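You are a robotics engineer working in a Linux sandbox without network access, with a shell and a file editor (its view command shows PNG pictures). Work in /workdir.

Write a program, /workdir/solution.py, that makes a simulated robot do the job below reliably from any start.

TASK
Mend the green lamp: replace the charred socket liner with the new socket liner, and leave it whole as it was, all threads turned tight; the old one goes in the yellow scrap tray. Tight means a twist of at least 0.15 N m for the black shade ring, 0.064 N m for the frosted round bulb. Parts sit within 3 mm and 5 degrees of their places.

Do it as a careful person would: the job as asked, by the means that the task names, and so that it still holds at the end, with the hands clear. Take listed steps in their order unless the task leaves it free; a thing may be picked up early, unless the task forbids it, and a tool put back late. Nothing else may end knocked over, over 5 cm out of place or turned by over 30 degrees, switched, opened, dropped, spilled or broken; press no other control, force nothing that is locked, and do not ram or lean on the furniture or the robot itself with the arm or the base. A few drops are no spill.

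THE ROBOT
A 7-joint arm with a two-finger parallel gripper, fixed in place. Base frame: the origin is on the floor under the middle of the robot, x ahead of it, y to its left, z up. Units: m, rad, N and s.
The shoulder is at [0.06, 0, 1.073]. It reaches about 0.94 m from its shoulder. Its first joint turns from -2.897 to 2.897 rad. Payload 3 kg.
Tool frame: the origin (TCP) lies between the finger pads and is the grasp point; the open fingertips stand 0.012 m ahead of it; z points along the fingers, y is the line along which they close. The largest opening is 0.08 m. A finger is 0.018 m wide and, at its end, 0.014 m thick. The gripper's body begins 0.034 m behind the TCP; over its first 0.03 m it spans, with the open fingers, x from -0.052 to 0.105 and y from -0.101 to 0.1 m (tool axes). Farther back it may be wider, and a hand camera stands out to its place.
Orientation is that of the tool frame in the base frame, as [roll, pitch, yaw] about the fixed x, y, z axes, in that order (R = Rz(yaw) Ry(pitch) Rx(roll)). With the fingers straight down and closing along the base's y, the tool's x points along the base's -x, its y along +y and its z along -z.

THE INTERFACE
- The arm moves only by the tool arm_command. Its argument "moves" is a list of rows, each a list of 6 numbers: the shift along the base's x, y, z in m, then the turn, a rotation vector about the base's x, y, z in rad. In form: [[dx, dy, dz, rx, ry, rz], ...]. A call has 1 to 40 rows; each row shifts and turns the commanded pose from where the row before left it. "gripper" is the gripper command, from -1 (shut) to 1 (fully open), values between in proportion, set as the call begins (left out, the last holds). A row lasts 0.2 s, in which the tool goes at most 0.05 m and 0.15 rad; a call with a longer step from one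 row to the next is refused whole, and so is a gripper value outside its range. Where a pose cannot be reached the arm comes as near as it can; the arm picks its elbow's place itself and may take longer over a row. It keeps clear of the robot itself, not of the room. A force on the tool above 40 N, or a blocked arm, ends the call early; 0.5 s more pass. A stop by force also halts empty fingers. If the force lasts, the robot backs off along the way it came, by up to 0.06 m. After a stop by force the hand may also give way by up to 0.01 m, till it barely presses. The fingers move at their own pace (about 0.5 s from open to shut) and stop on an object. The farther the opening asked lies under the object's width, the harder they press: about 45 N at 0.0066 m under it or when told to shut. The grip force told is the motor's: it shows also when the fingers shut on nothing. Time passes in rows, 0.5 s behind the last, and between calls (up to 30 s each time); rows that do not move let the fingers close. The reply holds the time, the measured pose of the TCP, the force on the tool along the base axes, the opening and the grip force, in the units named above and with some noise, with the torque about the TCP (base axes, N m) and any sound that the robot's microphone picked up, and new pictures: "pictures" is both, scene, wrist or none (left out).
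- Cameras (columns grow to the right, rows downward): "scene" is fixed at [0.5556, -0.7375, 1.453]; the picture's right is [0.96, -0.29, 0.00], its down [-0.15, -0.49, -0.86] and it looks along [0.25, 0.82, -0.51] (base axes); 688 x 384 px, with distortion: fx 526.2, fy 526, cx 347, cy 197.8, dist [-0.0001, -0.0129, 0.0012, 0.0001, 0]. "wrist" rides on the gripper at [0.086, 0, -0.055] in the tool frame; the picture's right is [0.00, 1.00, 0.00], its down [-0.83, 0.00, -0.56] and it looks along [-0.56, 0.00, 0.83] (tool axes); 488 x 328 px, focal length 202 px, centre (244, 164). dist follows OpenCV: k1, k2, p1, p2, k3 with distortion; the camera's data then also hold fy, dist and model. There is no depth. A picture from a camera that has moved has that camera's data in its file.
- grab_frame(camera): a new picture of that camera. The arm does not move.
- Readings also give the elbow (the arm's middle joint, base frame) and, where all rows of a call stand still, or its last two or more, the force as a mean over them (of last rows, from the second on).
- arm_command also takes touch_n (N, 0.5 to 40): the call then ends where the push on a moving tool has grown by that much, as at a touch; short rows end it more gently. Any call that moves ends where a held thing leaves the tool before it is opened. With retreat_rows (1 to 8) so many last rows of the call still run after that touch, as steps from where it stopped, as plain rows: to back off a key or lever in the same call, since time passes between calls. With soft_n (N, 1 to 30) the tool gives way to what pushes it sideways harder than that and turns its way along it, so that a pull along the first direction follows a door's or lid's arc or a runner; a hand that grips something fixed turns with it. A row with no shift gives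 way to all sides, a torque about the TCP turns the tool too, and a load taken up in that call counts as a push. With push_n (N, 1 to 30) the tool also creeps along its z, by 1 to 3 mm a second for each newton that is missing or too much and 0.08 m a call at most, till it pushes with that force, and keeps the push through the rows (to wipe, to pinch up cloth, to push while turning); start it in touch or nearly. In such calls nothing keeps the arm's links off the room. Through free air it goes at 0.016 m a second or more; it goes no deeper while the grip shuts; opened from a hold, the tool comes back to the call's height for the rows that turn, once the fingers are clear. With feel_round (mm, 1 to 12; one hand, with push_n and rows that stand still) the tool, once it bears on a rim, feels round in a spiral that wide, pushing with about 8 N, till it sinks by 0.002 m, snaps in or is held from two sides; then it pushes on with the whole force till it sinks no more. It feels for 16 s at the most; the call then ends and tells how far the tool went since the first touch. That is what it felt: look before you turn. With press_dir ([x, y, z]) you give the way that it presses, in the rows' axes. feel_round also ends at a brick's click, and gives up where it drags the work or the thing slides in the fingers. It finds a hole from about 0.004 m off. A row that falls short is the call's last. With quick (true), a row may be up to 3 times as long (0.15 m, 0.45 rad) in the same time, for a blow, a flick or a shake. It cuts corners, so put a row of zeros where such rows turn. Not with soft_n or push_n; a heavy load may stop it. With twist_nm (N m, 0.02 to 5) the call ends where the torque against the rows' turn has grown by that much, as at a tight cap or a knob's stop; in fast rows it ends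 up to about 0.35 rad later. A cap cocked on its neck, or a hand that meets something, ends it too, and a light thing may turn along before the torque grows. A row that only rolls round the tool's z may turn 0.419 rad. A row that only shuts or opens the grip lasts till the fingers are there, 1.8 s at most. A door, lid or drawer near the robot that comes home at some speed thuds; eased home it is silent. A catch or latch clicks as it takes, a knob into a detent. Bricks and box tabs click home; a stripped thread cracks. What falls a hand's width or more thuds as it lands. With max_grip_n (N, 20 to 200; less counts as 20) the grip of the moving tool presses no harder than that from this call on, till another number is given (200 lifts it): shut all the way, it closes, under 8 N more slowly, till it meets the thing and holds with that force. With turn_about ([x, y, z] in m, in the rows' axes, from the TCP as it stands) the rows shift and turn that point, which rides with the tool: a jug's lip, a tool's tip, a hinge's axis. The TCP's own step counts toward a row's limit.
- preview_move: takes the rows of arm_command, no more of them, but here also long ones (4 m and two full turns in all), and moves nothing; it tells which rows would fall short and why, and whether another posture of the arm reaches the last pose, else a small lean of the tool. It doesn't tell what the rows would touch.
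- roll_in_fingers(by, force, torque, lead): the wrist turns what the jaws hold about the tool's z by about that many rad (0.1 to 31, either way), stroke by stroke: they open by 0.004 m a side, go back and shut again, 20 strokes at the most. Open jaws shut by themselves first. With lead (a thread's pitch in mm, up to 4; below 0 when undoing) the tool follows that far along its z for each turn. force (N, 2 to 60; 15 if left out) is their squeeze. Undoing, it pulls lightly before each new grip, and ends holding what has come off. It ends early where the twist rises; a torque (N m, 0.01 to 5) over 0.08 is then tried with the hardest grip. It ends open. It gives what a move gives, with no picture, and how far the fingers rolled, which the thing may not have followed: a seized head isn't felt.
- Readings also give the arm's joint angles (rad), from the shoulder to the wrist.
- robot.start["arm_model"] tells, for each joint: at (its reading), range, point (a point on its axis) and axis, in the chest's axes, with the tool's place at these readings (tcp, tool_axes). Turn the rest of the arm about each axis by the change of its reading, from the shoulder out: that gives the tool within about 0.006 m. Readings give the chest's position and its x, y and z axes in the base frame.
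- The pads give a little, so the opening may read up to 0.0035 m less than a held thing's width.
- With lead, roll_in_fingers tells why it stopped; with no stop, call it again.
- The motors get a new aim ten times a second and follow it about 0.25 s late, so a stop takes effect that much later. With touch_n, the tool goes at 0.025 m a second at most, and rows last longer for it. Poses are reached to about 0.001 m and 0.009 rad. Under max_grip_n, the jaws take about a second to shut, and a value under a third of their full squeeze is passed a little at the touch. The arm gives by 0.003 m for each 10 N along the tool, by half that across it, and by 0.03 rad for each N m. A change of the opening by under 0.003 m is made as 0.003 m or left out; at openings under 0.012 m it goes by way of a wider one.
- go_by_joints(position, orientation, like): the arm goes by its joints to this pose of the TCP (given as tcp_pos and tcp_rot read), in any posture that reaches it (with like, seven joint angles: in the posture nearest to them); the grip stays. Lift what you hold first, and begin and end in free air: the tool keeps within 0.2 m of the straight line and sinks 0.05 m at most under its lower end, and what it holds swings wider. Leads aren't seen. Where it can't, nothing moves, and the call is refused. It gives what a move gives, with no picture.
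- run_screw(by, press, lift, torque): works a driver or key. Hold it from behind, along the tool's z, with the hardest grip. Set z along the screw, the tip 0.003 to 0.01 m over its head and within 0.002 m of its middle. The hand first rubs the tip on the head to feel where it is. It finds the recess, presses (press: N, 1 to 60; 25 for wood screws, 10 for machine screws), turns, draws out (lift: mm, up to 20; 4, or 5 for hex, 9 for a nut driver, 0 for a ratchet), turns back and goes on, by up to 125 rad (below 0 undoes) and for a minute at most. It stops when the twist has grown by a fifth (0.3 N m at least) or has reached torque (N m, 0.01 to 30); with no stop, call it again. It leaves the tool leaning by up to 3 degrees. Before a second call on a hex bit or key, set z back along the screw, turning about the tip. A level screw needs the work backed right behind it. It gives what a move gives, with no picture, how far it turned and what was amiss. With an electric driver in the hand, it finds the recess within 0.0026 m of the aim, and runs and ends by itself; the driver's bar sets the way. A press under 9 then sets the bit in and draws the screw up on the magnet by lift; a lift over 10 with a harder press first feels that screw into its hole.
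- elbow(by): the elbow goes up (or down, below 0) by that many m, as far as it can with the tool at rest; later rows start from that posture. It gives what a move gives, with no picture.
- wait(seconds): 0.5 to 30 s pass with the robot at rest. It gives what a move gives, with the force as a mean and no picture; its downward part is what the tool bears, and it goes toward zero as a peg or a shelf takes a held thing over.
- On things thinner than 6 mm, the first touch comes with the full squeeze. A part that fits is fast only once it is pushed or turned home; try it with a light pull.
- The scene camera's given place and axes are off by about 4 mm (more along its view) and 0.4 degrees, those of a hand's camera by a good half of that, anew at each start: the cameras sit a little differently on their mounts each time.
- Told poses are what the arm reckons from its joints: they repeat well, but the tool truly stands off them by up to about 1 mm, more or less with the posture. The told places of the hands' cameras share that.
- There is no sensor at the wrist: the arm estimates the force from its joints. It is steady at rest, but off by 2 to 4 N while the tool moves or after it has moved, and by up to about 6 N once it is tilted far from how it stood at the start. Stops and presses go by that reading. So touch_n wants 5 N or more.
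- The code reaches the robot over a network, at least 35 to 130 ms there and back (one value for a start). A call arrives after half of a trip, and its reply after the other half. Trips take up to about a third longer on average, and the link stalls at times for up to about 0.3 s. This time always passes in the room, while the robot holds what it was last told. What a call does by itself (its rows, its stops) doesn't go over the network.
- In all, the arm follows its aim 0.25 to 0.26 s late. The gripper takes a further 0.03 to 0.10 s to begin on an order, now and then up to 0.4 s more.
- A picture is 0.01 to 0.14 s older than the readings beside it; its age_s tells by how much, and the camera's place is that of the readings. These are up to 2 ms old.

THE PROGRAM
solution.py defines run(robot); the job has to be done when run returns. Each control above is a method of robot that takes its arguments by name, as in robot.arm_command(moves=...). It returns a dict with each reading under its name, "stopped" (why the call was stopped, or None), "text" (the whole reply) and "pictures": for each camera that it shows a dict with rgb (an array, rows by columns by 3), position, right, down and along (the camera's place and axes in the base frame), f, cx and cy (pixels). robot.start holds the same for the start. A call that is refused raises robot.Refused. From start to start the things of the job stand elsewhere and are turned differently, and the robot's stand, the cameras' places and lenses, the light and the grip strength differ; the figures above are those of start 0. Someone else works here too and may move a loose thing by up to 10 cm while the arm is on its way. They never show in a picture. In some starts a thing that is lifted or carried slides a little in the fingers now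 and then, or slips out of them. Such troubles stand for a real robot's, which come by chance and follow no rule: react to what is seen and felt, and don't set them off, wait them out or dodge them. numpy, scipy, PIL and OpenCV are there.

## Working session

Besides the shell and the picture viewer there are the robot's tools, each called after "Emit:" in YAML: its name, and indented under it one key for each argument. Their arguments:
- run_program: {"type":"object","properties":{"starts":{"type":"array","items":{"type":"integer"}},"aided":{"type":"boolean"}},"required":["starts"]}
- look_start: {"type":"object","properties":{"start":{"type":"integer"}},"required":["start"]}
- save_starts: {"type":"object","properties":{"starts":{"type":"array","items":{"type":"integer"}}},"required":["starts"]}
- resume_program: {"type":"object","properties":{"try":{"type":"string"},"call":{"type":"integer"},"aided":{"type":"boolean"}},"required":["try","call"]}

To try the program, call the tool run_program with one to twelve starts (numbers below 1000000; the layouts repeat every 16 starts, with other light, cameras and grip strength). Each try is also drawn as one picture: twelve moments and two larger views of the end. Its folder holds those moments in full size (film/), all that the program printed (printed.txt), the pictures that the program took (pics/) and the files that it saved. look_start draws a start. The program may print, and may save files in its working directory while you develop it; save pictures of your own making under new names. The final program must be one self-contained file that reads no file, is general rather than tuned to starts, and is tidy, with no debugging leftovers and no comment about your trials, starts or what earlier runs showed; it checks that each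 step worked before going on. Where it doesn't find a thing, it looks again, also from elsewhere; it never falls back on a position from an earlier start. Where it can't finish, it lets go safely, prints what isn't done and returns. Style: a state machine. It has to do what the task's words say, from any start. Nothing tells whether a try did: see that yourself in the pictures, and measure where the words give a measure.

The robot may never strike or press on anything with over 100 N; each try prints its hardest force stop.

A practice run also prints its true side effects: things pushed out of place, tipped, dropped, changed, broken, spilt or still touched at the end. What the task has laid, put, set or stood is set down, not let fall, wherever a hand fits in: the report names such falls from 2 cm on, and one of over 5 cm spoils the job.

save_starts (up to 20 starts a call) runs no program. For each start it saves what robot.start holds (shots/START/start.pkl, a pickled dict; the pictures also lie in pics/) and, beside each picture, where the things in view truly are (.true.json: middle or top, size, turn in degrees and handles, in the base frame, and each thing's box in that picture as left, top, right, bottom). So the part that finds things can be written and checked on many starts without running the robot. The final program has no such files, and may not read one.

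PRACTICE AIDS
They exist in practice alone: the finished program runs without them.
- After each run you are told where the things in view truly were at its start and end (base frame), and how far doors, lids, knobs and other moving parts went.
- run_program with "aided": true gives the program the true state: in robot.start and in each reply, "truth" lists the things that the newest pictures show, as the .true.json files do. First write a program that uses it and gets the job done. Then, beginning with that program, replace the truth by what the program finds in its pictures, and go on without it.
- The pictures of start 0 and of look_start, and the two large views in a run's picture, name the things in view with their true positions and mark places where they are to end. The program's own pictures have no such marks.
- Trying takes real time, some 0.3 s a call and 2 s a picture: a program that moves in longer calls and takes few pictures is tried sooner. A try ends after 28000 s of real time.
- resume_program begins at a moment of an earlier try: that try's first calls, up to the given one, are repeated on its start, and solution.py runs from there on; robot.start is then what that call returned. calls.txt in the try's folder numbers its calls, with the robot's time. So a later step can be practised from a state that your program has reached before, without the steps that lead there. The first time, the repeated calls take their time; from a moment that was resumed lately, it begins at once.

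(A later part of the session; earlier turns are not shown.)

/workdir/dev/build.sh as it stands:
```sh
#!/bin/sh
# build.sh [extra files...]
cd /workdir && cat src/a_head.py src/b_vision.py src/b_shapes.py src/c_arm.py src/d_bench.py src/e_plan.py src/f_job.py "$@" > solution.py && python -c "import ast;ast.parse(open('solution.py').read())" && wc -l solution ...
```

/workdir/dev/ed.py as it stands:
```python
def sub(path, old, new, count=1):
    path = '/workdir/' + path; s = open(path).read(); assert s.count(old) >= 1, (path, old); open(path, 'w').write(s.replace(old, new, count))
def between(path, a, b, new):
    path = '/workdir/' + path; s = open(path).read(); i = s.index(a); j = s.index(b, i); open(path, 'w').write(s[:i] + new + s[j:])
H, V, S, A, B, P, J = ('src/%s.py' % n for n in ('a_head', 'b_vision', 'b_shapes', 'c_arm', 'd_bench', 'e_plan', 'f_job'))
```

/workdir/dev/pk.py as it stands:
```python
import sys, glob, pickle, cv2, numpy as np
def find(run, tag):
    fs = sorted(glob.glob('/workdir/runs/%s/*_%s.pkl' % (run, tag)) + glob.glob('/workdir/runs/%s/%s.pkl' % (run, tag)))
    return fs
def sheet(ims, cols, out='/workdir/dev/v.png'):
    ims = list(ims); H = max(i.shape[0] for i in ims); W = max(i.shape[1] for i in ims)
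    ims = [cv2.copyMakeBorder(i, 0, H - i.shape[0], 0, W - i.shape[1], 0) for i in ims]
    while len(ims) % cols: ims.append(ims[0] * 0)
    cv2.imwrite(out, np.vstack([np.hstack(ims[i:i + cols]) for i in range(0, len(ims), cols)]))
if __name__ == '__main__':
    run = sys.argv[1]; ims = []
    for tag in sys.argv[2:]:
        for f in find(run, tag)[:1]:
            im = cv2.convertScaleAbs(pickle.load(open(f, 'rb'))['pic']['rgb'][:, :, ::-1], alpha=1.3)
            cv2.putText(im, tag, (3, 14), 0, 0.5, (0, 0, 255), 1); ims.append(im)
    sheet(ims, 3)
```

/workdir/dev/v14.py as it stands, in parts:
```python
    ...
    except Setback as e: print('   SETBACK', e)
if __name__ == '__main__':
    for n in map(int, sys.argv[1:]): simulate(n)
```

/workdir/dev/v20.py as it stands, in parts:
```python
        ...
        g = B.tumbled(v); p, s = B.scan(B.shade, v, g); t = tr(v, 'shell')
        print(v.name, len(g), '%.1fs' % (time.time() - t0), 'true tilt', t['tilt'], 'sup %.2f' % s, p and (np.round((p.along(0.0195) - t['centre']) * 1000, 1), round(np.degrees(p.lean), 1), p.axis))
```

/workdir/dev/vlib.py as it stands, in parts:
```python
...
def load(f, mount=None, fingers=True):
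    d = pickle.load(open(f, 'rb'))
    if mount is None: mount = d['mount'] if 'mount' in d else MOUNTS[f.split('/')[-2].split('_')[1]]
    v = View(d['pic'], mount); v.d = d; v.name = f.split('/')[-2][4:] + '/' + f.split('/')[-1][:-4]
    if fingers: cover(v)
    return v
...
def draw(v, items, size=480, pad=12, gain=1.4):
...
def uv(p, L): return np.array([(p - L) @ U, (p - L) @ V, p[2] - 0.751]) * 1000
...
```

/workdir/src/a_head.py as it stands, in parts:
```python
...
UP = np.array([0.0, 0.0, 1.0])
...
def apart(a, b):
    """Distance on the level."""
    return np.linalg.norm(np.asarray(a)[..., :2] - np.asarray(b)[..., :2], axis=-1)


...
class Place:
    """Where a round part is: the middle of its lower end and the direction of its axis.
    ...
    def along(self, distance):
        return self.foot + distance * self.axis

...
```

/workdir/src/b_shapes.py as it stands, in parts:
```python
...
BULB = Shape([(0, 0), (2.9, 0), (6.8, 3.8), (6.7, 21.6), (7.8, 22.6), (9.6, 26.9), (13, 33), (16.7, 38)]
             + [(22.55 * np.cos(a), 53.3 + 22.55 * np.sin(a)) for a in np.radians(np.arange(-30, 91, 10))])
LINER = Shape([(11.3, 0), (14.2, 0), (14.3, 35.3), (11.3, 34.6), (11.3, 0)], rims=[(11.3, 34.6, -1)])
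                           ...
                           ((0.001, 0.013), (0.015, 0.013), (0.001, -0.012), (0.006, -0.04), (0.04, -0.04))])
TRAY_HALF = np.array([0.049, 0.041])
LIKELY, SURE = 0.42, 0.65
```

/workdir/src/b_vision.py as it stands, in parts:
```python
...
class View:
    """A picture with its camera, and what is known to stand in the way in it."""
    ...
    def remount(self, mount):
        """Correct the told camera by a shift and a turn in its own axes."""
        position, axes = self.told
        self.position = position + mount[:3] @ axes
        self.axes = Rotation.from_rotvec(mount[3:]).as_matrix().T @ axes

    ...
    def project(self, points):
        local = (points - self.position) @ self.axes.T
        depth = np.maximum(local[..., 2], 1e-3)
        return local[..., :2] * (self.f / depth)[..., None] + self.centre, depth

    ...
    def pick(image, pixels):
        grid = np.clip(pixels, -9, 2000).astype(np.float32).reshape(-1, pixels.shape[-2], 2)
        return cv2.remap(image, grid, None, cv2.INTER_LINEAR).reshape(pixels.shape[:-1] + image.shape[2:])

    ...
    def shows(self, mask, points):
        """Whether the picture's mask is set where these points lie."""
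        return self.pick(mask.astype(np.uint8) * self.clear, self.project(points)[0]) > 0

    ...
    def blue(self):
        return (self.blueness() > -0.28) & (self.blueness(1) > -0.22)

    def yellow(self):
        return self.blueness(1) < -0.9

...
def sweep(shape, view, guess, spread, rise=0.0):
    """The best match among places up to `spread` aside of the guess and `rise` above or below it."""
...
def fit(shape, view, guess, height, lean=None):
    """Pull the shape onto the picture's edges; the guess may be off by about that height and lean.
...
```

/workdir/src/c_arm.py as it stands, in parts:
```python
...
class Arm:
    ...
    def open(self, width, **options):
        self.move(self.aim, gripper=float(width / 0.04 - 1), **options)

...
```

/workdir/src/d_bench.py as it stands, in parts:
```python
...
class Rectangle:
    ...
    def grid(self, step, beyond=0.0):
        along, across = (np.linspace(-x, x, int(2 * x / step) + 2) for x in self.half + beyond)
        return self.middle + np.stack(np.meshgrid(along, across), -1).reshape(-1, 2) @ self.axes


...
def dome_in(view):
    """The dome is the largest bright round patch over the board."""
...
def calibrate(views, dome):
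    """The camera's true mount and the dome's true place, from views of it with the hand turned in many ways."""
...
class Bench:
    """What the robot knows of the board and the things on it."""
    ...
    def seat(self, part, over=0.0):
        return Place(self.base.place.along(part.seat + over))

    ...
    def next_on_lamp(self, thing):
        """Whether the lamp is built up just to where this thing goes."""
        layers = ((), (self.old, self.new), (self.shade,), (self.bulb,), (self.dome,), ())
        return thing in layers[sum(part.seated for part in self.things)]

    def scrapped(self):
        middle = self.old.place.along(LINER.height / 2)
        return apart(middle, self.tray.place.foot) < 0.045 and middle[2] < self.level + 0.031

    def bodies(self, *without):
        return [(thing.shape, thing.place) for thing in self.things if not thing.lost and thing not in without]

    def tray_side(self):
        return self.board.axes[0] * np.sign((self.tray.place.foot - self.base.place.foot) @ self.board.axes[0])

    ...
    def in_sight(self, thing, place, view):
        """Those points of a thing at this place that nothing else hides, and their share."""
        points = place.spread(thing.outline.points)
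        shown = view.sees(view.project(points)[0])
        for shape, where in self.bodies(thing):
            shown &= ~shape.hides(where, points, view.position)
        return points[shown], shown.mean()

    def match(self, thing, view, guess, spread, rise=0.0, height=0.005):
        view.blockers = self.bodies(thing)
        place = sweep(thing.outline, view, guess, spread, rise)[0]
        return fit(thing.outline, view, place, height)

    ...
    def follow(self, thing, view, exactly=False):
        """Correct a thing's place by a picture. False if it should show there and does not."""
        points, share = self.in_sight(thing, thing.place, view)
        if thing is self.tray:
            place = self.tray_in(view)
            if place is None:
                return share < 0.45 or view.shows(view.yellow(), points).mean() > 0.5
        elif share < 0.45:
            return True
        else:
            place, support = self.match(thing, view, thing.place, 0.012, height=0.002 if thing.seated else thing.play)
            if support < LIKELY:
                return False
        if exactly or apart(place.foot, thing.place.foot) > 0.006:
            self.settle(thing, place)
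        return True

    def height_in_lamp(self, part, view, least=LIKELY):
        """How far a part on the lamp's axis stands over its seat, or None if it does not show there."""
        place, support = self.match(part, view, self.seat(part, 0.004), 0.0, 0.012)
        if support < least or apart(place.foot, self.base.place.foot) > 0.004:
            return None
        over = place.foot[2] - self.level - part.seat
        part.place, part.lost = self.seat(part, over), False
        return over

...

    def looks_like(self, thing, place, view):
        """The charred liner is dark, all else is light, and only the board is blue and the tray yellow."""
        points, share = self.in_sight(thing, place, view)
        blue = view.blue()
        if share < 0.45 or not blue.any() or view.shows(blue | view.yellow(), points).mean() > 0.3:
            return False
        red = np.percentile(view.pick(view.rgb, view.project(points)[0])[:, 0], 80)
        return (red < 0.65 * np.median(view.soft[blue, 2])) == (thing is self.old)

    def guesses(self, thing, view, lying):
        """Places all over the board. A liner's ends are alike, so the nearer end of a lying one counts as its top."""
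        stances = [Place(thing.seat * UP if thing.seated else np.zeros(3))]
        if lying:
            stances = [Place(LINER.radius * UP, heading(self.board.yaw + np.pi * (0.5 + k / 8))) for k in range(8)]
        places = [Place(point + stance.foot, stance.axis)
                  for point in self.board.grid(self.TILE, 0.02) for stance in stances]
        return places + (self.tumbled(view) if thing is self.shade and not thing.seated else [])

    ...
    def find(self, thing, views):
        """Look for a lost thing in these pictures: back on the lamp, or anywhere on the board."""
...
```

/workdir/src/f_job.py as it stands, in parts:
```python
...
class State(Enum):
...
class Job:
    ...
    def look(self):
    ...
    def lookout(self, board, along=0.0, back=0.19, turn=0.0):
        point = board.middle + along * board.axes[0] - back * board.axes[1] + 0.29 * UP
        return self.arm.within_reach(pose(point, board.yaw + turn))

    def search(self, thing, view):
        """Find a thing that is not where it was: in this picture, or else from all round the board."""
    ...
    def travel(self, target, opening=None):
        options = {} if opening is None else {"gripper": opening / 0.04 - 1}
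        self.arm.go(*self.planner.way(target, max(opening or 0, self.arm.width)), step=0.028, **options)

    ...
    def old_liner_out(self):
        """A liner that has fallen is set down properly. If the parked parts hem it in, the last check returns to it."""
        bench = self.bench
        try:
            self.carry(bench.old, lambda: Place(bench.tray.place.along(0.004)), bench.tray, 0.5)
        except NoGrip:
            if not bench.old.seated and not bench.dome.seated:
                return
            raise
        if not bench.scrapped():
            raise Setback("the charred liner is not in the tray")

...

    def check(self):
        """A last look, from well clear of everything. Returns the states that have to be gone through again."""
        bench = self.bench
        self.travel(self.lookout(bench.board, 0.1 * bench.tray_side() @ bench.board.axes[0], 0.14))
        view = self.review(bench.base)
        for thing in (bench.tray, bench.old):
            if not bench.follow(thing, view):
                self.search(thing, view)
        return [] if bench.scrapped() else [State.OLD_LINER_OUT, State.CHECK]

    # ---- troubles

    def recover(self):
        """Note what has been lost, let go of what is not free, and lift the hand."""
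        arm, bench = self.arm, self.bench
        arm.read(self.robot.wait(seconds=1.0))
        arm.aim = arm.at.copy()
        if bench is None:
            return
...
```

View /workdir/dev/v.png

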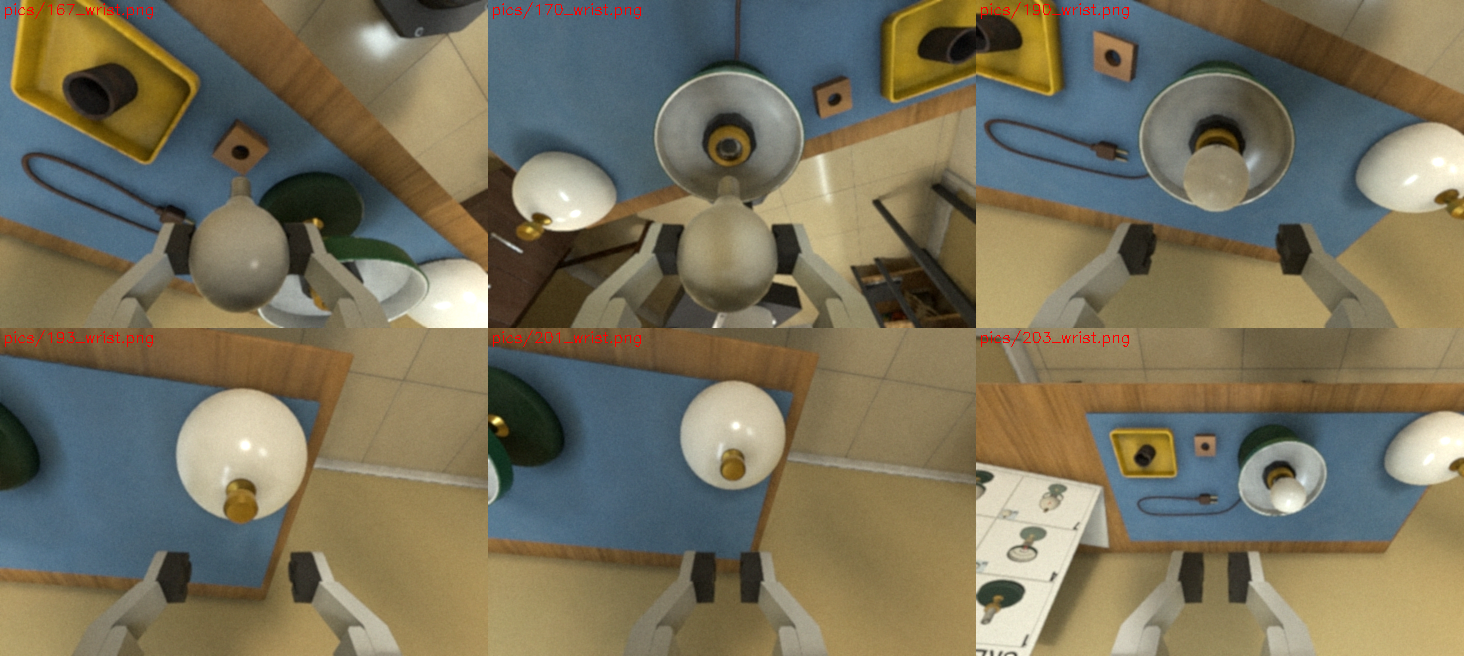

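```bash
cd /workdir/dev; cat > v27.py <<'E'
from vlib import *
import json
runs = sorted(glob.glob('/workdir/runs/089_*') + glob.glob('/workdir/runs/048_*'))[int(sys.argv[1])::2]
rows = []
for run in runs:
    fs = sorted(glob.glob(run + '/[0-9]*.pkl')); last = pickle.load(open(fs[9], 'rb'))
    views = [load(f, last['mount']) for f in fs if 'survey' in f]
    B = Bench(Place(last['beliefs']['lamp'][0] + 0.087 * UP), views)
    for f in fs[8:]:
        v = load(f); bel = v.d['beliefs']
        for part in (B.dome, B.bulb, B.shade):
            for t in B.things:
                ft, ax, t.seated, t.lost = bel[t.name]; t.place = Place(ft, ax)
            if v.d['held'] or any(t.lost for t in B.things): continue
            on = apart(part.place.foot, B.base.place.foot) < 0.01
            part.seated = False
            if not B.next_on_lamp(part): continue
            part.lost = True
            share = B.in_sight(part, B.seat(part), v)[1]
            place, sup = B.match(part, v, B.seat(part, 0.004), 0.0, 0.012)
            p2, sup2 = B.match(part, v, B.seat(part), 0.012, height=0.002)
            rows.append((part.name, bool(on), share, sup, apart(place.foot, B.base.place.foot), sup2, v.name))
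pickle.dump(rows, open('/tmp/r%s.pkl' % sys.argv[1], 'wb'))
E
python v27.py 0 & python v27.py 1; wait; python - <<'E'
import pickle, numpy as np
rows = pickle.load(open('/tmp/r0.pkl','rb')) + pickle.load(open('/tmp/r1.pkl','rb'))
for n in ('dome','bulb','shade'):
    for on in (True, False):
        for lo, hi in ((0.001, 0.45), (0.45, 0.75), (0.75, 1.1)):
            r = [x for x in rows if x[0]==n and x[1]==on and lo <= x[2] < hi]
            if r: print(n, on, 'share', lo, hi, len(r), 'sup', np.percentile([x[3] for x in r],[0,10,50,90,100]).round(2), 'follow sup', np.percentile([x[5] for x in r],[0,50,100]).round(2), (min if on else max)(r, key=lambda x:x[3])[6])
E
```

```text
dome True share 0.75 1.1 40 sup [0.9  0.93 0.96 0.99 0.99] follow sup [0.91 0.96 0.99] start67/45_check
dome False share 0.001 0.45 19 sup [0.   0.34 0.55 0.78 1.  ] follow sup [0.44 0.64 1.  ] start58/38_dome_on
dome False share 0.75 1.1 39 sup [0.15 0.21 0.26 0.32 0.34] follow sup [0.22 0.29 0.35] start72/37_bulb_in
bulb True share 0.001 0.45 1 sup [0.78 0.78 0.78 0.78 0.78] follow sup [0.72 0.72 0.72] start72/11_dome_off
bulb True share 0.75 1.1 39 sup [0.77 0.83 0.89 0.95 0.97] follow sup [0.78 0.9  0.97] start61/37_bulb_in
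bulb False share 0.001 0.45 16 sup [0. 0. 0. 0. 0.] follow sup [0. 0. 0.] start52/15_bulb_out
bulb False share 0.75 1.1 58 sup [0.18 0.21 0.25 0.31 0.37] follow sup [0.17 0.26 0.48] start65/16_shade_off
shade True share 0.001 0.45 25 sup [0.71 0.77 0.83 0.99 0.99] follow sup [0.71 0.83 0.99] start64/34_bulb_in
shade True share 0.45 0.75 78 sup [0.55 0.67 0.92 0.94 0.95] follow sup [0.54 0.92 0.95] start61/34_bulb_in
shade True share 0.75 1.1 14 sup [0.86 0.88 0.92 0.95 0.95] follow sup [0.86 0.93 0.95] start64/16_shade_off
shade False share 0.001 0.45 34 sup [0.   0.02 0.12 0.34 0.42] follow sup [0.   0.21 0.37] start67/19_shade_off
shade False share 0.45 0.75 21 sup [0.06 0.08 0.11 0.14 0.17] follow sup [0.11 0.15 0.17] start76/20_old_liner_out
```

```bash
cd /workdir/dev; cat > rep.py <<'E'
from vlib import *
import json
def pics(run):
    out = []
    for f in sorted(glob.glob('/workdir/runs/%s/pics/*_wrist.png' % run)):
        p = json.load(open(f[:-3] + 'json')); p['rgb'] = cv2.imread(f)[:, :, ::-1].copy(); v = View(p); v.name = f[-13:-10]; v.d = dict(pic=p); out.append(v)
    return out
def bench_of(run):
    vs = pics(run)[1:]
    k = 1; dome = dome_in(vs[k]); mount, dome = calibrate(vs[k + 1:k + 6], dome)
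    for v in vs: v.remount(mount)
    B = Bench(dome, vs[k:k + 6])
    for t in B.things:
        if t.lost: B.find(t, vs[k:k + 6])
    return B, vs
if __name__ == '__main__':
    for run in sys.argv[1:]:
        B, vs = bench_of(run); v = vs[-1]
        B.old.seated = False; B.old.place = B.tray.place; B.new.seated = True; B.new.place = B.seat(B.new)
        p, sup = B.match(B.dome, v, B.dome.place, 0.012, height=0.002)
        print(run, len(vs), 'share', B.in_sight(B.dome, B.dome.place, v)[1], 'sup %.2f' % sup, (p.foot - B.dome.place.foot) * 1000, 'bulb', '%.2f' % fit(BULB, (setattr(v, 'blockers', []), v)[1], B.seat(B.bulb), 0.002)[1])
E
python rep.py 100_start80 100_start81 100_start82
```

```text
100_start80 40 share 0.8701298701298701 sup 0.43 [ 0.26 -0.09 -0.18] bulb 0.69
100_start81 44 share 0.8701298701298701 sup 0.98 [0.65 0.22 1.14] bulb 0.25
100_start82 43 share 0.8701298701298701 sup 0.97 [ 1.85 -0.33  0.09] bulb 0.16
```

```bash
cd /workdir/dev; cat > e37.py <<'E'
from ed import *
sub(B, '''        place, support = self.match(part, view, self.seat(part, 0.004), 0.0, 0.012)
        if support < least or apart(place.foot, self.base.place.foot) > 0.004:
            return None
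''', '''        place, support = self.match(part, view, self.seat(part, 0.004), 0.0, 0.012)
        share = self.in_sight(part, place, view)[1]
        if share < IN_SIGHT or support < least or apart(place.foot, self.base.place.foot) > 0.004:
            return None
''')
sub(B, 'share < 0.45', 'share < IN_SIGHT', 9)
sub(S, 'LIKELY, SURE = 0.42, 0.65', '''IN_SIGHT = 0.45  # the share of a thing that has to show before anything is concluded from a picture
LIKELY, SURE = 0.42, 0.65  # shares of its outline that the picture bears out''')
sub(B, '''            if support < LIKELY:
                return False''', '''            if support < (SURE if thing is self.dome else LIKELY):
                return False''')
between(J, '    def check(self)', '    # ---- troubles', '''    def check(self):
        """A last look, from well clear of everything. Returns the states that have to be gone through again."""
        bench = self.bench
        self.travel(self.lookout(bench.board, 0.1 * bench.tray_side() @ bench.board.axes[0], 0.14))
        view = self.look()
        bench.dome.seated = False
        self.search(bench.dome, view)
        for thing in (bench.tray, bench.old):
            if not bench.follow(thing, view):
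                self.search(thing, view)
        undone = [State.OLD_LINER_OUT] * (not bench.scrapped()) + [State.DOME_ON] * (not bench.dome.seated)
        return undone and undone + [State.CHECK]

''')
E
python e37.py; grep -n "IN_SIGHT" ../src/*.py | cut -c1-150
cat > v28.py <<'E'
from vlib import *
runs = sorted(glob.glob('/workdir/runs/089_*'))[int(sys.argv[1])::2]
stat = Counter()
for run in runs:
    fs = sorted(glob.glob(run + '/[0-9]*.pkl')); last = pickle.load(open(fs[9], 'rb'))
    views = [load(f, last['mount']) for f in fs if 'survey' in f]
    B = Bench(Place(last['beliefs']['lamp'][0] + 0.087 * UP), views)
    for f in fs[8:]:
        v = load(f); bel = v.d['beliefs']
        if v.d['held'] or any(x[3] for x in bel.values()): continue
        for part in (B.dome, B.bulb, B.shade, B.old, B.new, B.block):
            for t in B.things:
                ft, ax, t.seated, t.lost = bel[t.name]; t.place = Place(ft, ax)
            true = part.place; was = part.seated; part.seated = False
            if was and (not B.next_on_lamp(part) or part.shape is LINER): continue
            share = B.in_sight(part, true, v)[1]
            if part is B.dome and share >= 0.45 and not was: stat['dome follow', B.follow(part, v)] += 1
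            part.lost = True
            found = B.find(part, [v]); d = np.linalg.norm(part.place.along(part.shape.height / 2) - true.along(part.shape.height / 2))
            kind = 'miss' if not found else 'ok' if d < 0.012 else 'FALSE'
            stat[part.name, 'vis' if share > 0.6 else 'hid', kind] += 1
            if kind == 'FALSE' or kind == 'miss' and share > 0.6 and part is not B.block: print(v.name, part.name, kind, 'share %.2f' % share, uv(true.foot, B.base.place.foot).round(), found and (uv(part.place.foot, B.base.place.foot).round(), round(part.place.lean, 2)), flush=True)
print(sorted(stat.items()))
E
(python v28.py 0 > /tmp/a.txt & python v28.py 1 > /tmp/b.txt; wait) ; cat /tmp/a.txt /tmp/b.txt | cut -c1-900
```

```text
../src/b_shapes.py:22:IN_SIGHT = 0.45  # the share of a thing that has to show before anything is concluded from a picture
../src/d_bench.py:199:                return share < IN_SIGHT or view.shows(view.yellow(), points).mean() > 0.5
../src/d_bench.py:200:        elif share < IN_SIGHT:
../src/d_bench.py:214:        if share < IN_SIGHT or support < least or apart(place.foot, self.base.place.foot) > 0.004:
../src/d_bench.py:232:        if share < IN_SIGHT or not blue.any() or view.shows(blue | view.yellow(), points).mean() > 0.3:
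Still running in the background as job /tmp/bash_jobs.1000/19a17b8ac8a9 (pid 9859).
```

```bash
cat /tmp/a.txt /tmp/b.txt | cut -c1-200 | head -70; cat /tmp/a.txt /tmp/b.txt | wc -l
```

```text
start59/21_old_liner_out bulb block FALSE share 0.57 [113. -25.  -1.] (array([-139.,  221.,   -1.]), np.float64(0.0))
start59/28_new_liner_in new liner miss share 0.60 [ 1. -0. 52.] False
start59/32_shade_on charred liner miss share 0.81 [217. -10.   3.] False
start59/32_shade_on bulb block FALSE share 0.14 [114. -25.  -1.] (array([112., 225.,  -1.]), np.float64(0.0))
start59/33_ring_tight charred liner miss share 0.81 [217. -10.   3.] False
start65/19_shade_off shade miss share 1.00 [-158.  -46.   -2.] False
start65/27_new_liner_in new liner miss share 0.69 [ 0.  0. 52.] False
start65/28_shade_on shade miss share 0.99 [-157.  -46.   -2.] False
start65/42_check charred liner miss share 1.00 [219.  -9.   2.] False
start67/19_shade_off shade miss share 0.99 [-157.  -47.   -0.] False
start67/24_new_liner_in shade miss share 0.64 [-157.  -47.   -0.] False
start67/29_shade_on shade miss share 0.99 [-158.  -47.   -0.] False
start67/45_check charred liner miss share 1.00 [218. -11.   3.] False
start69/19_shade_off shade miss share 1.00 [-298.   12.    0.] False
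start69/27_new_liner_in new liner miss share 0.66 [ 0. -0. 54.] False
start69/34_bulb_in bulb block FALSE share 0.14 [114. -25.   0.] (array([99., 88.,  0.]), np.float64(0.0))
start69/43_check charred liner miss share 1.00 [218. -11.   4.] False
start64/19_shade_off shade miss share 1.00 [-69. 134.  -1.] False
start64/19_shade_off new liner miss share 0.64 [-156.   36.    0.] False
start64/27_new_liner_in new liner miss share 0.63 [ 0.  0. 53.] False
start64/28_shade_on shade miss share 0.99 [-69. 134.  -0.] False
start64/42_check charred liner miss share 1.00 [219. -10.   3.] False
start66/19_shade_off shade miss share 1.00 [-68. 135.   0.] False
start66/27_new_liner_in charred liner miss share 0.65 [219. -10.   4.] False
start66/27_new_liner_in new liner miss share 0.69 [-0.  0. 53.] False
start66/28_shade_on shade miss share 1.00 [-68. 135.  -0.] False
start66/28_shade_on bulb block FALSE share 0.00 [114. -25.  -0.] (array([218., 107.,  -0.]), np.float64(0.0))
start66/31_shade_on charred liner miss share 0.64 [219. -10.   4.] False
start66/32_ring_tight charred liner miss share 0.77 [219. -10.   4.] False
start66/42_check charred liner miss share 1.00 [219. -10.   4.] False
start68/15_bulb_out bulb block FALSE share 0.24 [114. -25.  -1.] (array([285.,  22.,  -1.]), np.float64(0.0))
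start70/15_bulb_out new liner FALSE share 0.00 [-129.    7.    2.] (array([-158.,  -78.,   15.]), np.float64(1.56))
start70/19_shade_off shade miss share 1.00 [-71. 133.  -0.] False
start70/20_old_liner_out bulb block FALSE share 0.00 [114. -25.  -0.] (array([-62., 114.,  -0.]), np.float64(0.0))
start70/23_old_liner_out new liner FALSE share 0.18 [-129.    7.    2.] (array([-114.,  -88.,    0.]), np.float64(0.0))
start70/27_new_liner_in new liner miss share 0.61 [ 0.  0. 53.] False
start70/31_shade_on shade miss share 0.99 [-72. 133.  -1.] False
start70/45_check charred liner miss share 1.00 [218. -11.   4.] False
38
```

```bash
kill -- -$(cat /tmp/bash_jobs.1000/19a17b8ac8a9/pid); cat /tmp/a.txt /tmp/b.txt | grep FALSE | grep -v block | cut -c1-200; cd /workdir/dev; cat > v29.py <<'E'
from vlib import *
ims = []
for run, k, key in (('089_start65', '42', 'old'), ('089_start64', '42', 'old'), ('089_start66', '42', 'old'), ('089_start65', '19', 'shade'), ('089_start64', '19', 'shade')):
    fs = sorted(glob.glob('/workdir/runs/%s/[0-9]*.pkl' % run)); last = pickle.load(open(fs[9], 'rb'))
    views = [load(f, last['mount']) for f in fs if 'survey' in f]
    B = Bench(Place(last['beliefs']['lamp'][0] + 0.087 * UP), views)
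    v = load(fs[int(k) - 1]); bel = v.d['beliefs']
    for t in B.things:
        ft, ax, t.seated, t.lost = bel[t.name]; t.place = Place(ft, ax)
    part = getattr(B, key); true = part.place
    p, s = B.match(part, v, true, 0.012, height=0.005); pts, share = B.in_sight(part, p, v)
    print(v.name, 'sup %.2f' % s, 'looks', B.looks_like(part, p, v), 'by %.2f' % v.shows(v.blue() | v.yellow(), pts).mean(), np.percentile(v.pick(v.rgb, v.project(pts)[0])[:, 0], 80), np.median(v.soft[v.blue(), 2]))
    part.lost = True; v.blockers = B.bodies()
    hits = sorted([sweep(part.outline, v, g, 0.033) for g in B.guesses(part, v, False)], key=lambda x: -x[1])[:8]
    print([(round(float(h[1]), 2), int(np.linalg.norm(h[0].foot - true.foot) * 1000), round(float(fit(part.outline, v, h[0], part.play)[1]), 2)) for h in hits])
    ims.append(draw(v, [(part.shape, p)], 300))
sheet(ims, 5)
E
python v29.py
```

```text
start70/15_bulb_out new liner FALSE share 0.00 [-129.    7.    2.] (array([-158.,  -78.,   15.]), np.float64(1.56))
start70/23_old_liner_out new liner FALSE share 0.18 [-129.    7.    2.] (array([-114.,  -88.,    0.]), np.float64(0.0))
start65/42_check sup 0.75 looks True by 0.08 59.466515 97.27581
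[(0.56, 3, 0.54), (0.55, 3, 0.54), (0.36, 428, 0.0), (0.32, 107, 0.25), (0.25, 34, 0.5), (0.22, 51, 0.25), (0.22, 336, 0.0), (0.22, 44, 0.39)]
start64/42_check sup 0.65 looks False by 0.10 70.15434 101.3754
[(0.57, 4, 0.6), (0.56, 4, 0.55), (0.3, 108, 0.17), (0.28, 37, 0.51), (0.28, 337, 0.0), (0.27, 296, 0.0), (0.23, 130, 0.4), (0.23, 45, 0.37)]
start66/42_check sup 0.70 looks False by 0.12 57.362915 86.188324
[(0.57, 5, 0.7), (0.52, 5, 0.7), (0.29, 171, 0.52), (0.29, 107, 0.27), (0.28, 340, 0.0), (0.25, 301, 0.0), (0.23, 37, 0.57), (0.22, 43, 0.31)]
start65/19_shade_off sup 0.92 looks False by 0.32 137.03496 91.38728
[(0.61, 0, 0.92), (0.59, 0, 0.92), (0.56, 0, 0.91), (0.34, 9, 0.4), (0.32, 6, 0.4), (0.32, 147, 0.27), (0.3, 5, 0.38), (0.3, 10, 0.34)]
start64/19_shade_off sup 0.85 looks False by 0.32 104.80028 64.91764
[(0.57, 0, 0.85), (0.39, 237, 0.0), (0.39, 320, 0.0), (0.38, 232, 0.3), (0.28, 265, 0.46), (0.25, 155, 0.26), (0.22, 258, 0.19), (0.2, 9, 0.24)]
```

View /workdir/dev/v.png

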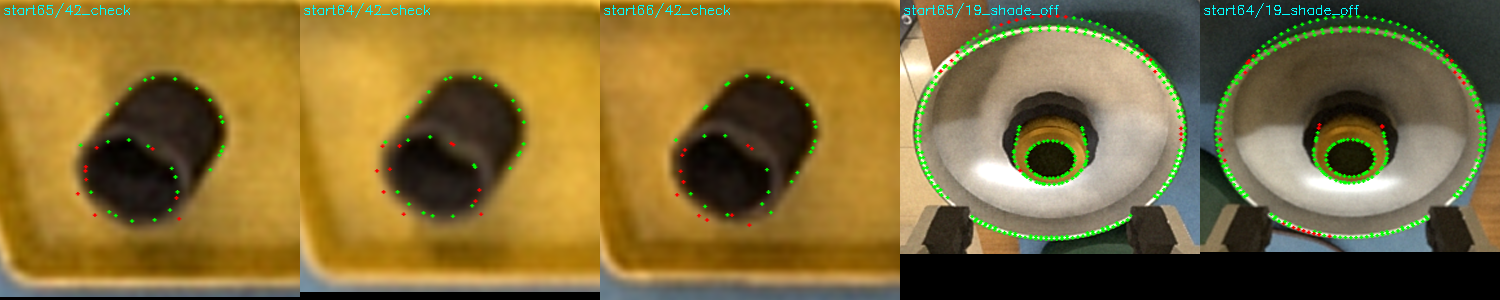

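```bash
cd /workdir/dev; cat > e38.py <<'E'
from ed import *
between(B, '    def looks_like(self', '    def guesses(self', '''    def looks_like(self, thing, place, view):
        """The charred liner is dark and all else is light. No part is blue, and only the shade has much brass."""
        points, share = self.in_sight(thing, place, view)
        if share < IN_SIGHT:
            return False
        blue, yellow = view.blue(), view.yellow()
        if not blue.any() or view.shows(blue | yellow, points).mean() > (0.5 if thing is self.shade else 0.3):
            return False
        red = np.percentile(view.pick(view.rgb, view.project(points[~view.shows(yellow, points)])[0])[:, 0], 80)
        return (red < 0.65 * np.median(view.soft[blue, 2])) == (thing is self.old)

''')
sub(B, '''        places = [Place(point + stance.foot, stance.axis)
                  for point in self.board.grid(self.TILE, 0.02) for stance in stances]
''', '''        points = [*self.board.grid(self.TILE, 0.02)]
        if thing is self.old and not self.tray.lost:
            points.append(self.tray.place.along(TRAY_FLOOR))
        places = [Place(point + stance.foot, stance.axis) for point in points for stance in stances]
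''')
sub(S, 'TRAY_HALF = np.array([0.049, 0.041])', 'TRAY_HALF, TRAY_FLOOR = np.array([0.049, 0.041]), 0.004')
sub(J, 'bench.tray.place.along(0.004)', 'bench.tray.place.along(TRAY_FLOOR)')
E
python e38.py; python v29.py; cd ..; cat > dev/faults.json <<'E'
{"drops": {"dome_off": [["drop", 0.03, 0.05]], "bulb_out": [["drop", 0.03, 0.05]], "shade_off": [["drop", 0.03, 0.05]], "old_liner_out": [["drop", 0.03, 0.05]],
 "new_liner_in": [["drop", 0.03, 0.05]], "shade_on": [["drop", 0.03, 0.05]], "bulb_in": [["drop", 0.03, 0.05]], "dome_on": [["drop", 0.03, 0.05]]}}
E
sh dev/build.sh dev/hook.py dev/fault.py
```

```text
start65/42_check sup 0.75 looks True by 0.08 59.466515 97.27581
[(0.66, 1, 0.64), (0.56, 3, 0.54), (0.55, 3, 0.54), (0.36, 428, 0.0), (0.32, 107, 0.25), (0.25, 34, 0.5), (0.22, 51, 0.25), (0.22, 336, 0.0)]
start64/42_check sup 0.65 looks False by 0.10 70.15434 101.3754
[(0.62, 2, 0.65), (0.57, 4, 0.6), (0.56, 4, 0.55), (0.3, 108, 0.17), (0.28, 37, 0.51), (0.28, 337, 0.0), (0.27, 296, 0.0), (0.23, 130, 0.4)]
start66/42_check sup 0.70 looks True by 0.12 57.362915 86.188324
[(0.59, 2, 0.71), (0.57, 5, 0.7), (0.52, 5, 0.7), (0.29, 171, 0.52), (0.29, 107, 0.27), (0.28, 340, 0.0), (0.25, 301, 0.0), (0.23, 37, 0.57)]
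start65/19_shade_off sup 0.92 looks True by 0.32 137.03496 91.38728
[(0.61, 0, 0.92), (0.59, 0, 0.92), (0.56, 0, 0.91), (0.34, 9, 0.4), (0.32, 6, 0.4), (0.32, 147, 0.27), (0.3, 5, 0.38), (0.3, 10, 0.34)]
start64/19_shade_off sup 0.85 looks True by 0.32 104.80028 64.91764
[(0.57, 0, 0.85), (0.39, 237, 0.0), (0.39, 320, 0.0), (0.38, 232, 0.3), (0.28, 265, 0.46), (0.25, 155, 0.26), (0.22, 258, 0.19), (0.2, 9, 0.24)]
1479 solution.py
```

Emit:
run_program:
  starts: [80,79,76,87]
  aided: true

```text
start 80: the program ran to its end; ended at 476 s after 223 calls; force stops 0; side effects: none; picture: runs/101_start80/film.png
truly, at the start (base frame, m): new socket liner middle [0.552, 0.433, 0.768], turned 11.0 degrees; green enamel shade middle [0.636, 0.297, 0.831], turned -45.0 degrees; opal lamp dome middle [0.636, 0.297, 0.886], turned -45.0 degrees; yellow scrap tray top [0.783, 0.136, 0.755], turned 45.0 degrees
truly, at the end (base frame, m): new socket liner middle [0.552, 0.433, 0.768], turned 11.0 degrees; green enamel shade middle [0.635, 0.296, 0.832], turned -43.0 degrees; opal lamp dome middle [0.436, 0.474, 0.798], turned -45.0 degrees; brass socket shell middle [0.635, 0.296, 0.826], turned -43.0 degrees; black shade ring middle [0.635, 0.296, 0.828], turned -37.0 degrees; frosted round bulb middle [0.7, 0.198, 0.789], turned -65.0 degrees; yellow scrap tray top [0.784, 0.136, 0.755], turned 45.0 degrees; yellow scrap tray middle [0.784, 0.136, 0.762], turned -45.0 degrees; brown lamp plug middle [0.781, 0.283, 0.758], turned 45.0 degrees; brown lamp cord middle [0.826, 0.266, 0.754]; green lamp base middle [0.635, 0.297, 0.795], turned -44.0 degrees; lamp repair board middle [0.682, 0.357, 0.754], turned -45.0 degrees; lamp leaflet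 middle [1.113, -0.017, 0.873], turned -59.0 degrees
FAULT dome_off drop moved [-1. -1.  0.] tilt 0
t=44 Trying to take the dome off: emulated slip
t=46 dome_off searched dome: [0.637 0.296 0.915] -> [0.637 0.297 0.839] lean 0.00
t=55 Trying to take the dome off: a move was stopped: stopped in row 5: the held thing left the tool; the commanded pose is now the measured one
t=59 dome_off searched dome: [0.635 0.295 0.894] -> [0.636 0.295 0.839] lean 0.00
FAULT bulb_out drop moved [ 0. -1. -6.] tilt 0
t=181 Trying to unscrew the bulb: emulated slip
t=185 bulb_out searched bulb: [0.635 0.296 0.915] -> [0.637 0.297 0.833] lean 0.00
t=239 Trying to pull the shell off, with shade and ring: the shell does not come loose
t=270 Trying to pull the shell off, with shade and ring: the shell does not come loose
t=303 Trying to pull the shell off, with shade and ring: the shell does not come loose
t=334 Trying to pull the shell off, with shade and ring: the shell does not come loose
FAULT shade_off drop moved [-1.  0. -2.] tilt 0
t=361 Trying to pull the shell off, with shade and ring: emulated slip
Trying to pull the shell off, with shade and ring: the shade is nowhere to be seen
Not done: pull the shell off, with shade and ring; put the charred liner in the scrap tray; fit the new liner; put the shell back, with shade and ring; press the shell home and tighten the ring; screw the bulb in tight; put the dome back; check the lamp and the tray
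t=476 calls 223 pics 36

start 79: the program ran to its end; ended at 784 s after 432 calls; force stops 0; side effects: none; picture: runs/101_start79/film.png
truly, at the start (base frame, m): new socket liner middle [0.506, 0.619, 0.768], turned -64.0 degrees; green enamel shade middle [0.636, 0.509, 0.831], turned -45.0 degrees; opal lamp dome middle [0.636, 0.509, 0.886], turned -45.0 degrees; yellow scrap tray top [0.783, 0.348, 0.755], turned 45.0 degrees
truly, at the end (base frame, m): green enamel shade middle [0.636, 0.509, 0.831], turned -67.0 degrees; opal lamp dome middle [0.636, 0.509, 0.886], turned -45.0 degrees; charred socket liner middle [0.784, 0.348, 0.772], turned -54.0 degrees; yellow scrap tray top [0.784, 0.348, 0.755], turned 45.0 degrees; green lamp base middle [0.636, 0.509, 0.795], turned -49.0 degrees; yellow scrap tray middle [0.784, 0.348, 0.762], turned -45.0 degrees; brown lamp plug middle [0.781, 0.495, 0.758], turned 45.0 degrees; lamp repair board middle [0.682, 0.569, 0.754], turned -45.0 degrees; brown lamp cord middle [0.827, 0.476, 0.754]
FAULT dome_off drop moved [1. 1. 0.] tilt 0
t=44 Trying to take the dome off: emulated slip
t=49 dome_off searched dome: [0.636 0.509 0.9  ] -> [0.636 0.509 0.837] lean 0.00
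FAULT bulb_out drop moved [ 0. -1. -6.] tilt 0
t=172 Trying to unscrew the bulb: emulated slip
t=177 bulb_out searched bulb: [0.636 0.51  0.897] -> [0.636 0.509 0.83 ] lean 0.00
FAULT shade_off drop moved [ 0.  0. -4.] tilt 0
t=226 Trying to pull the shell off, with shade and ring: emulated slip
t=230 shade_off searched shade: [0.636 0.509 0.875] -> [0.636 0.509 0.803] lean 0.00
t=257 Trying to pull the shell off, with shade and ring: the shell does not come loose
t=289 Trying to pull the shell off, with shade and ring: the shell does not come loose
t=320 Trying to pull the shell off, with shade and ring: the shell does not come loose
t=352 Trying to pull the shell off, with shade and ring: the shell does not come loose
t=394 shade_off searched dome: [0.61  0.679 0.75 ] -> [0.61  0.678 0.749] lean 0.00
FAULT old_liner_out drop moved [ 0.  0. -1.] tilt 0
t=413 Trying to put the charred liner in the scrap tray: emulated slip
t=434 old_liner_out searched charred liner: [0.635 0.509 0.875] -> [0.635 0.509 0.804] lean 0.00
FAULT new_liner_in drop moved [ 0.  1. -1.] tilt 0
t=476 Trying to fit the new liner: emulated slip
t=480 new_liner_in searched new liner: [0.506 0.62  0.812] -> [0.505 0.619 0.751] lean 0.00
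FAULT shade_on drop moved [-2.  0.  0.] tilt 0
t=522 Trying to put the shell back, with shade and ring: emulated slip
t=526 shade_on searched shade: [0.4   0.678 0.813] -> [0.397 0.678 0.749] lean 0.00
FAULT bulb_in drop moved [0. 1. 0.] tilt 0
t=624 Trying to screw the bulb in tight: emulated slip
t=628 bulb_in searched bulb: [0.699 0.41  0.809] -> [0.698 0.411 0.75 ] lean 0.00
FAULT dome_on drop moved [ 0.  0. -1.] tilt 0
t=753 Trying to put the dome back: emulated slip
t=758 dome_on searched dome: [0.61  0.679 0.81 ] -> [0.61  0.679 0.75 ] lean 0.01
t=784 check searched dome: [0.636 0.509 0.837] -> [0.636 0.509 0.836] lean 0.00
The lamp is mended, and the charred liner is in the scrap tray.
t=784 calls 432 pics 64

start 76: the program ran to its end; ended at 643 s after 331 calls; force stops 0; side effects: none; picture: runs/101_start76/film.png
truly, at the start (base frame, m): new socket liner middle [0.559, 0.532, 0.768], turned -71.0 degrees; green enamel shade middle [0.743, 0.403, 0.831], turned -45.0 degrees; opal lamp dome middle [0.743, 0.403, 0.886], turned -45.0 degrees; yellow scrap tray top [0.89, 0.242, 0.755], turned 45.0 degrees
truly, at the end (base frame, m): green enamel shade middle [0.743, 0.403, 0.831], turned -54.0 degrees; opal lamp dome middle [0.743, 0.404, 0.886], turned -45.0 degrees; charred socket liner middle [0.89, 0.241, 0.772], turned -43.0 degrees; yellow scrap tray top [0.89, 0.242, 0.755], turned 45.0 degrees; green lamp base middle [0.743, 0.403, 0.795], turned -48.0 degrees; yellow scrap tray middle [0.89, 0.242, 0.762], turned -45.0 degrees; brown lamp plug middle [0.887, 0.388, 0.758], turned 45.0 degrees; lamp repair board middle [0.789, 0.463, 0.754], turned -45.0 degrees; brown lamp cord middle [0.933, 0.37, 0.754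]
FAULT dome_off drop moved [ 2. -1.  0.] tilt 0
t=43 Trying to take the dome off: emulated slip
t=45 dome_off searched dome: [0.743 0.403 0.908] -> [0.742 0.403 0.836] lean 0.00
FAULT bulb_out drop moved [ 1.  0. -5.] tilt 0
t=151 Trying to unscrew the bulb: emulated slip
t=156 bulb_out searched bulb: [0.742 0.402 0.905] -> [0.742 0.402 0.829] lean 0.00
FAULT shade_off drop moved [ 0.  0. -2.] tilt 0
t=204 Trying to pull the shell off, with shade and ring: emulated slip
t=209 shade_off searched shade: [0.743 0.402 0.874] -> [0.742 0.402 0.804] lean 0.00
FAULT old_liner_out drop moved [ 0.  1. -1.] tilt 0
t=260 Trying to put the charred liner in the scrap tray: emulated slip
t=282 old_liner_out searched charred liner: [0.741 0.402 0.873] -> [0.742 0.403 0.803] lean 0.00
FAULT new_liner_in drop moved [-1.  0. -1.] tilt 0
t=326 Trying to fit the new liner: emulated slip
t=330 new_liner_in searched new liner: [0.558 0.53  0.815] -> [0.557 0.53  0.75 ] lean 0.00
FAULT shade_on drop moved [ 0.  0. -1.] tilt 0
t=373 Trying to put the shell back, with shade and ring: emulated slip
t=378 shade_on searched shade: [0.667 0.527 0.822] -> [0.668 0.527 0.749] lean 0.00
FAULT bulb_in drop moved [0. 1. 0.] tilt 0
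t=488 Trying to screw the bulb in tight: emulated slip
t=492 bulb_in searched bulb: [0.805 0.304 0.824] -> [0.804 0.305 0.75 ] lean 0.00
FAULT dome_on drop moved [ 1.  1. -1.] tilt 0
t=611 Trying to put the dome back: emulated slip
t=616 dome_on searched dome: [0.606 0.662 0.824] -> [0.607 0.662 0.749] lean 0.00
t=643 check searched dome: [0.742 0.403 0.836] -> [0.742 0.403 0.837] lean 0.00
The lamp is mended, and the charred liner is in the scrap tray.
t=643 calls 331 pics 59

start 87: the program ran to its end; ended at 671 s after 340 calls; force stops 0; side effects: none; picture: runs/101_start87/film.png
truly, at the start (base frame, m): new socket liner middle [0.414, 0.41, 0.768], turned 144.0 degrees; green enamel shade middle [0.495, 0.368, 0.831], turned -45.0 degrees; opal lamp dome middle [0.495, 0.368, 0.886], turned -45.0 degrees; brass socket shell middle [0.495, 0.368, 0.825], turned -45.0 degrees; yellow scrap tray top [0.642, 0.206, 0.755], turned 45.0 degrees
truly, at the end (base frame, m): green enamel shade middle [0.495, 0.368, 0.831], turned -56.0 degrees; opal lamp dome middle [0.496, 0.368, 0.886], turned -45.0 degrees; brass socket shell middle [0.495, 0.368, 0.825], turned -56.0 degrees; charred socket liner middle [0.643, 0.207, 0.772], turned -53.0 degrees; yellow scrap tray top [0.642, 0.206, 0.755], turned 45.0 degrees; green lamp base middle [0.495, 0.368, 0.795], turned -45.0 degrees; yellow scrap tray middle [0.642, 0.206, 0.762], turned -45.0 degrees; brown lamp plug middle [0.64, 0.353, 0.758], turned 45.0 degrees; lamp repair board middle [0.541, 0.428, 0.754], turned -45.0 degrees; brown lamp cord middle [0.685, 0.336, 0.754]
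FAULT dome_off drop moved [0. 0. 0.] tilt 0
t=44 Trying to take the dome off: emulated slip
t=47 dome_off searched dome: [0.496 0.366 0.912] -> [0.496 0.367 0.838] lean 0.00
FAULT bulb_out drop moved [ 1.  1. -7.] tilt 0
t=168 Trying to unscrew the bulb: emulated slip
t=172 bulb_out searched bulb: [0.496 0.366 0.91 ] -> [0.496 0.367 0.83 ] lean 0.00
FAULT shade_off drop moved [ 0.  1. -2.] tilt 0
t=220 Trying to pull the shell off, with shade and ring: emulated slip
t=225 shade_off searched shade: [0.497 0.366 0.886] -> [0.496 0.366 0.806] lean 0.00
FAULT old_liner_out drop moved [ 0.  1. -1.] tilt 0
t=272 Trying to put the charred liner in the scrap tray: emulated slip
t=294 old_liner_out searched charred liner: [0.494 0.366 0.881] -> [0.495 0.366 0.805] lean 0.00
FAULT new_liner_in drop moved [ 1.  0. -1.] tilt 0
t=336 Trying to fit the new liner: emulated slip
t=341 new_liner_in searched new liner: [0.415 0.409 0.828] -> [0.415 0.408 0.752] lean 0.00
FAULT shade_on drop moved [0. 0. 0.] tilt 0
t=382 Trying to put the shell back, with shade and ring: emulated slip
t=387 shade_on searched shade: [0.54  0.509 0.824] -> [0.54  0.508 0.751] lean 0.00
FAULT bulb_in drop moved [-1.  1.  0.] tilt 0
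t=500 Trying to screw the bulb in tight: emulated slip
t=504 bulb_in searched bulb: [0.559 0.266 0.83 ] -> [0.559 0.267 0.751] lean 0.00
t=621 dome_on searched dome: [0.392 0.53  0.751] -> [0.449 0.507 0.751] lean 0.00
t=624 dome_on searched dome: [0.449 0.507 0.751] -> [0.47  0.499 0.751] lean 0.00
FAULT dome_on drop moved [ 1.  0. -1.] tilt 0
t=640 Trying to put the dome back: emulated slip
t=644 dome_on searched dome: [0.47  0.499 0.831] -> [0.47  0.499 0.751] lean 0.00
t=671 check searched dome: [0.496 0.367 0.838] -> [0.496 0.367 0.838] lean 0.00
The lamp is mended, and the charred liner is in the scrap tray.
t=671 calls 340 pics 61
```

```bash
cd /workdir/runs; sed -n '/SHADE_OFF/,$p' 101_start80/log.txt | cut -c1-135 | sed -n '1,14p;44,80p'; echo; sed -n '/SHADE_OFF/,/OLD_LINER/p' 089_start64/log.txt | cut -c1-135 | head -12
```

```text
  211 SHADE_OFF #92
  214   look 22 #94 [0.638, 0.296, 0.89, 0.66, 0.002, -0.004] w 0.0618
  214     review shade | err base [0.9, -0.1, 0.2] shade [0.9, -0.1, 0.2]
  219       #96 arm_ [0.6378, 0.2961, 0.8346] -2.482 w 0.0616 F [-0.7, -1.6, 0.1] Mz -0.02 stopped in row 13: the force on the tool cha
  220       #97 arm_ [0.6381, 0.2959, 0.8345] -2.482 w 0.0616 F [-1.8, -1.6, 1.8] Mz -0.09 stopped in row 3: the force on the tool chan
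  239   SETBACK the shell does not come loose
  241       #111 wait [0.637, 0.2974, 0.8364] -2.478 w 0.0478 F [-5.6, 0.3, 2.1] Mz -0.09 
  244 SHADE_OFF #113
  245   look 23 #115 [0.637, 0.296, 0.889, 0.655, 0.002, 0.011] w 0.0598
  245     review shade | err base [0.4, -0.6, 0.2] shade [0.4, -0.6, 0.2]
  250       #117 arm_ [0.637, 0.2957, 0.8342] -2.487 w 0.0596 F [-2.0, -2.2, -0.8] Mz -0.01 stopped in row 14: the force on the tool ch
  251       #118 arm_ [0.6374, 0.2955, 0.8341] -2.489 w 0.0596 F [-1.7, -1.1, 1.9] Mz -0.1 stopped in row 3: the force on the tool chan
  270   SETBACK the shell does not come loose
  272       #132 wait [0.6361, 0.2968, 0.835] -2.492 w 0.0478 F [-3.5, 1.1, 0.1] Mz -0.04 
  400       match shade 0.59 [ 0.3 -2.5  0.3] lean 0.009
  411   look 30 #208 [0.781, 0.2, 1.042, 2.287, 0.002, -0.004] w 0.012
  411       match shade 0.61 [ 2.6 -3.2  0.8] lean 0.008
  418   look 31 #210 [0.654, 0.328, 1.042, 2.285, -0.0, -0.004] w 0.012
  418       match shade 0.64 [ 0.1 -0.9 -0.5] lean 0.005
  432   look 32 #212 [0.526, 0.455, 1.042, 2.285, -0.0, -0.004] w 0.012
  432       match shade 0.00 [0. 0. 0.] lean 0.000
  440   look 33 #214 [0.456, 0.384, 1.042, 0.786, -0.005, 0.0] w 0.012
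  440       match shade 0.64 [-2.3  0.3 -0.2] lean 0.009
  448   look 34 #216 [0.526, 0.455, 1.042, -0.713, 0.006, -0.002] w 0.012
  448       match shade 0.58 [-2.2  1.9  0.7] lean 0.010
  456   look 35 #218 [0.654, 0.327, 1.042, -0.711, 0.004, -0.002] w 0.012
  456       match shade 0.57 [-0.4 -0.1 -0.4] lean 0.007
  468   look 36 #220 [0.781, 0.2, 1.042, -0.711, 0.004, -0.002] w 0.012
  468       match shade 0.00 [0. 0. 0.] lean 0.000
  474       #221 wait [0.7805, 0.2, 1.0417] 2.431 w 0.012 F [-0.5, 0.1, -0.7] Mz 0.0 

  169 SHADE_OFF #50
  172   look 16 #52 [0.637, 0.297, 0.89, -0.786, 0.006, 0.002] w 0.0591
  172     review shade | err base [0.6, -0.6, -0.1] shade [0.6, -0.6, -0.1]
  176       #54 arm_ [0.637, 0.2961, 0.8333] 2.356 w 0.0591 F [-0.5, 0.0, 1.7] Mz -0.07 stopped in row 14: the force on the tool change
  178       #55 arm_ [0.637, 0.2961, 0.8333] 2.356 w 0.0591 F [-0.7, -0.3, 2.0] Mz -0.11 stopped in row 3: the force on the tool change
  181       #58 arm_ [0.6367, 0.2962, 0.8351] 2.356 w 0.0488 F [0.3, -0.1, -0.7] Mz 0.0  heard: pop
  184   look 17 #61 [0.636, 0.296, 0.892, -0.786, -0.0, -0.006] w 0.0488 grip [ 0.5 -0.1 28.3] [ 0.001 -0.003 -1.   ]
  184     review None | err base [0.6, -0.6, -0.1] shade [-0.0, -0.8, 0.2]
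  189   look 18 #63 [0.682, 0.44, 0.834, -0.788, 0.002, 0.001] w 0.0488 grip [ 0.7 -0.1 28.6] [ 0.001 -0.002 -1.   ]
  189     review None | err base [0.6, -0.6, -0.1] shade [-0.6, -0.6, -0.0]
  196       #65 arm_ [0.6832, 0.44, 0.779] 2.356 w 0.0488 F [-0.2, 0.4, 1.5] Mz -0.07 stopped in row 14: the force on the tool changed 
  197       #66 arm_ [0.6831, 0.44, 0.779] 2.356 w 0.0488 F [-1.3, -0.2, 2.0] Mz -0.08 stopped in row 3: the force on the tool changed 
```

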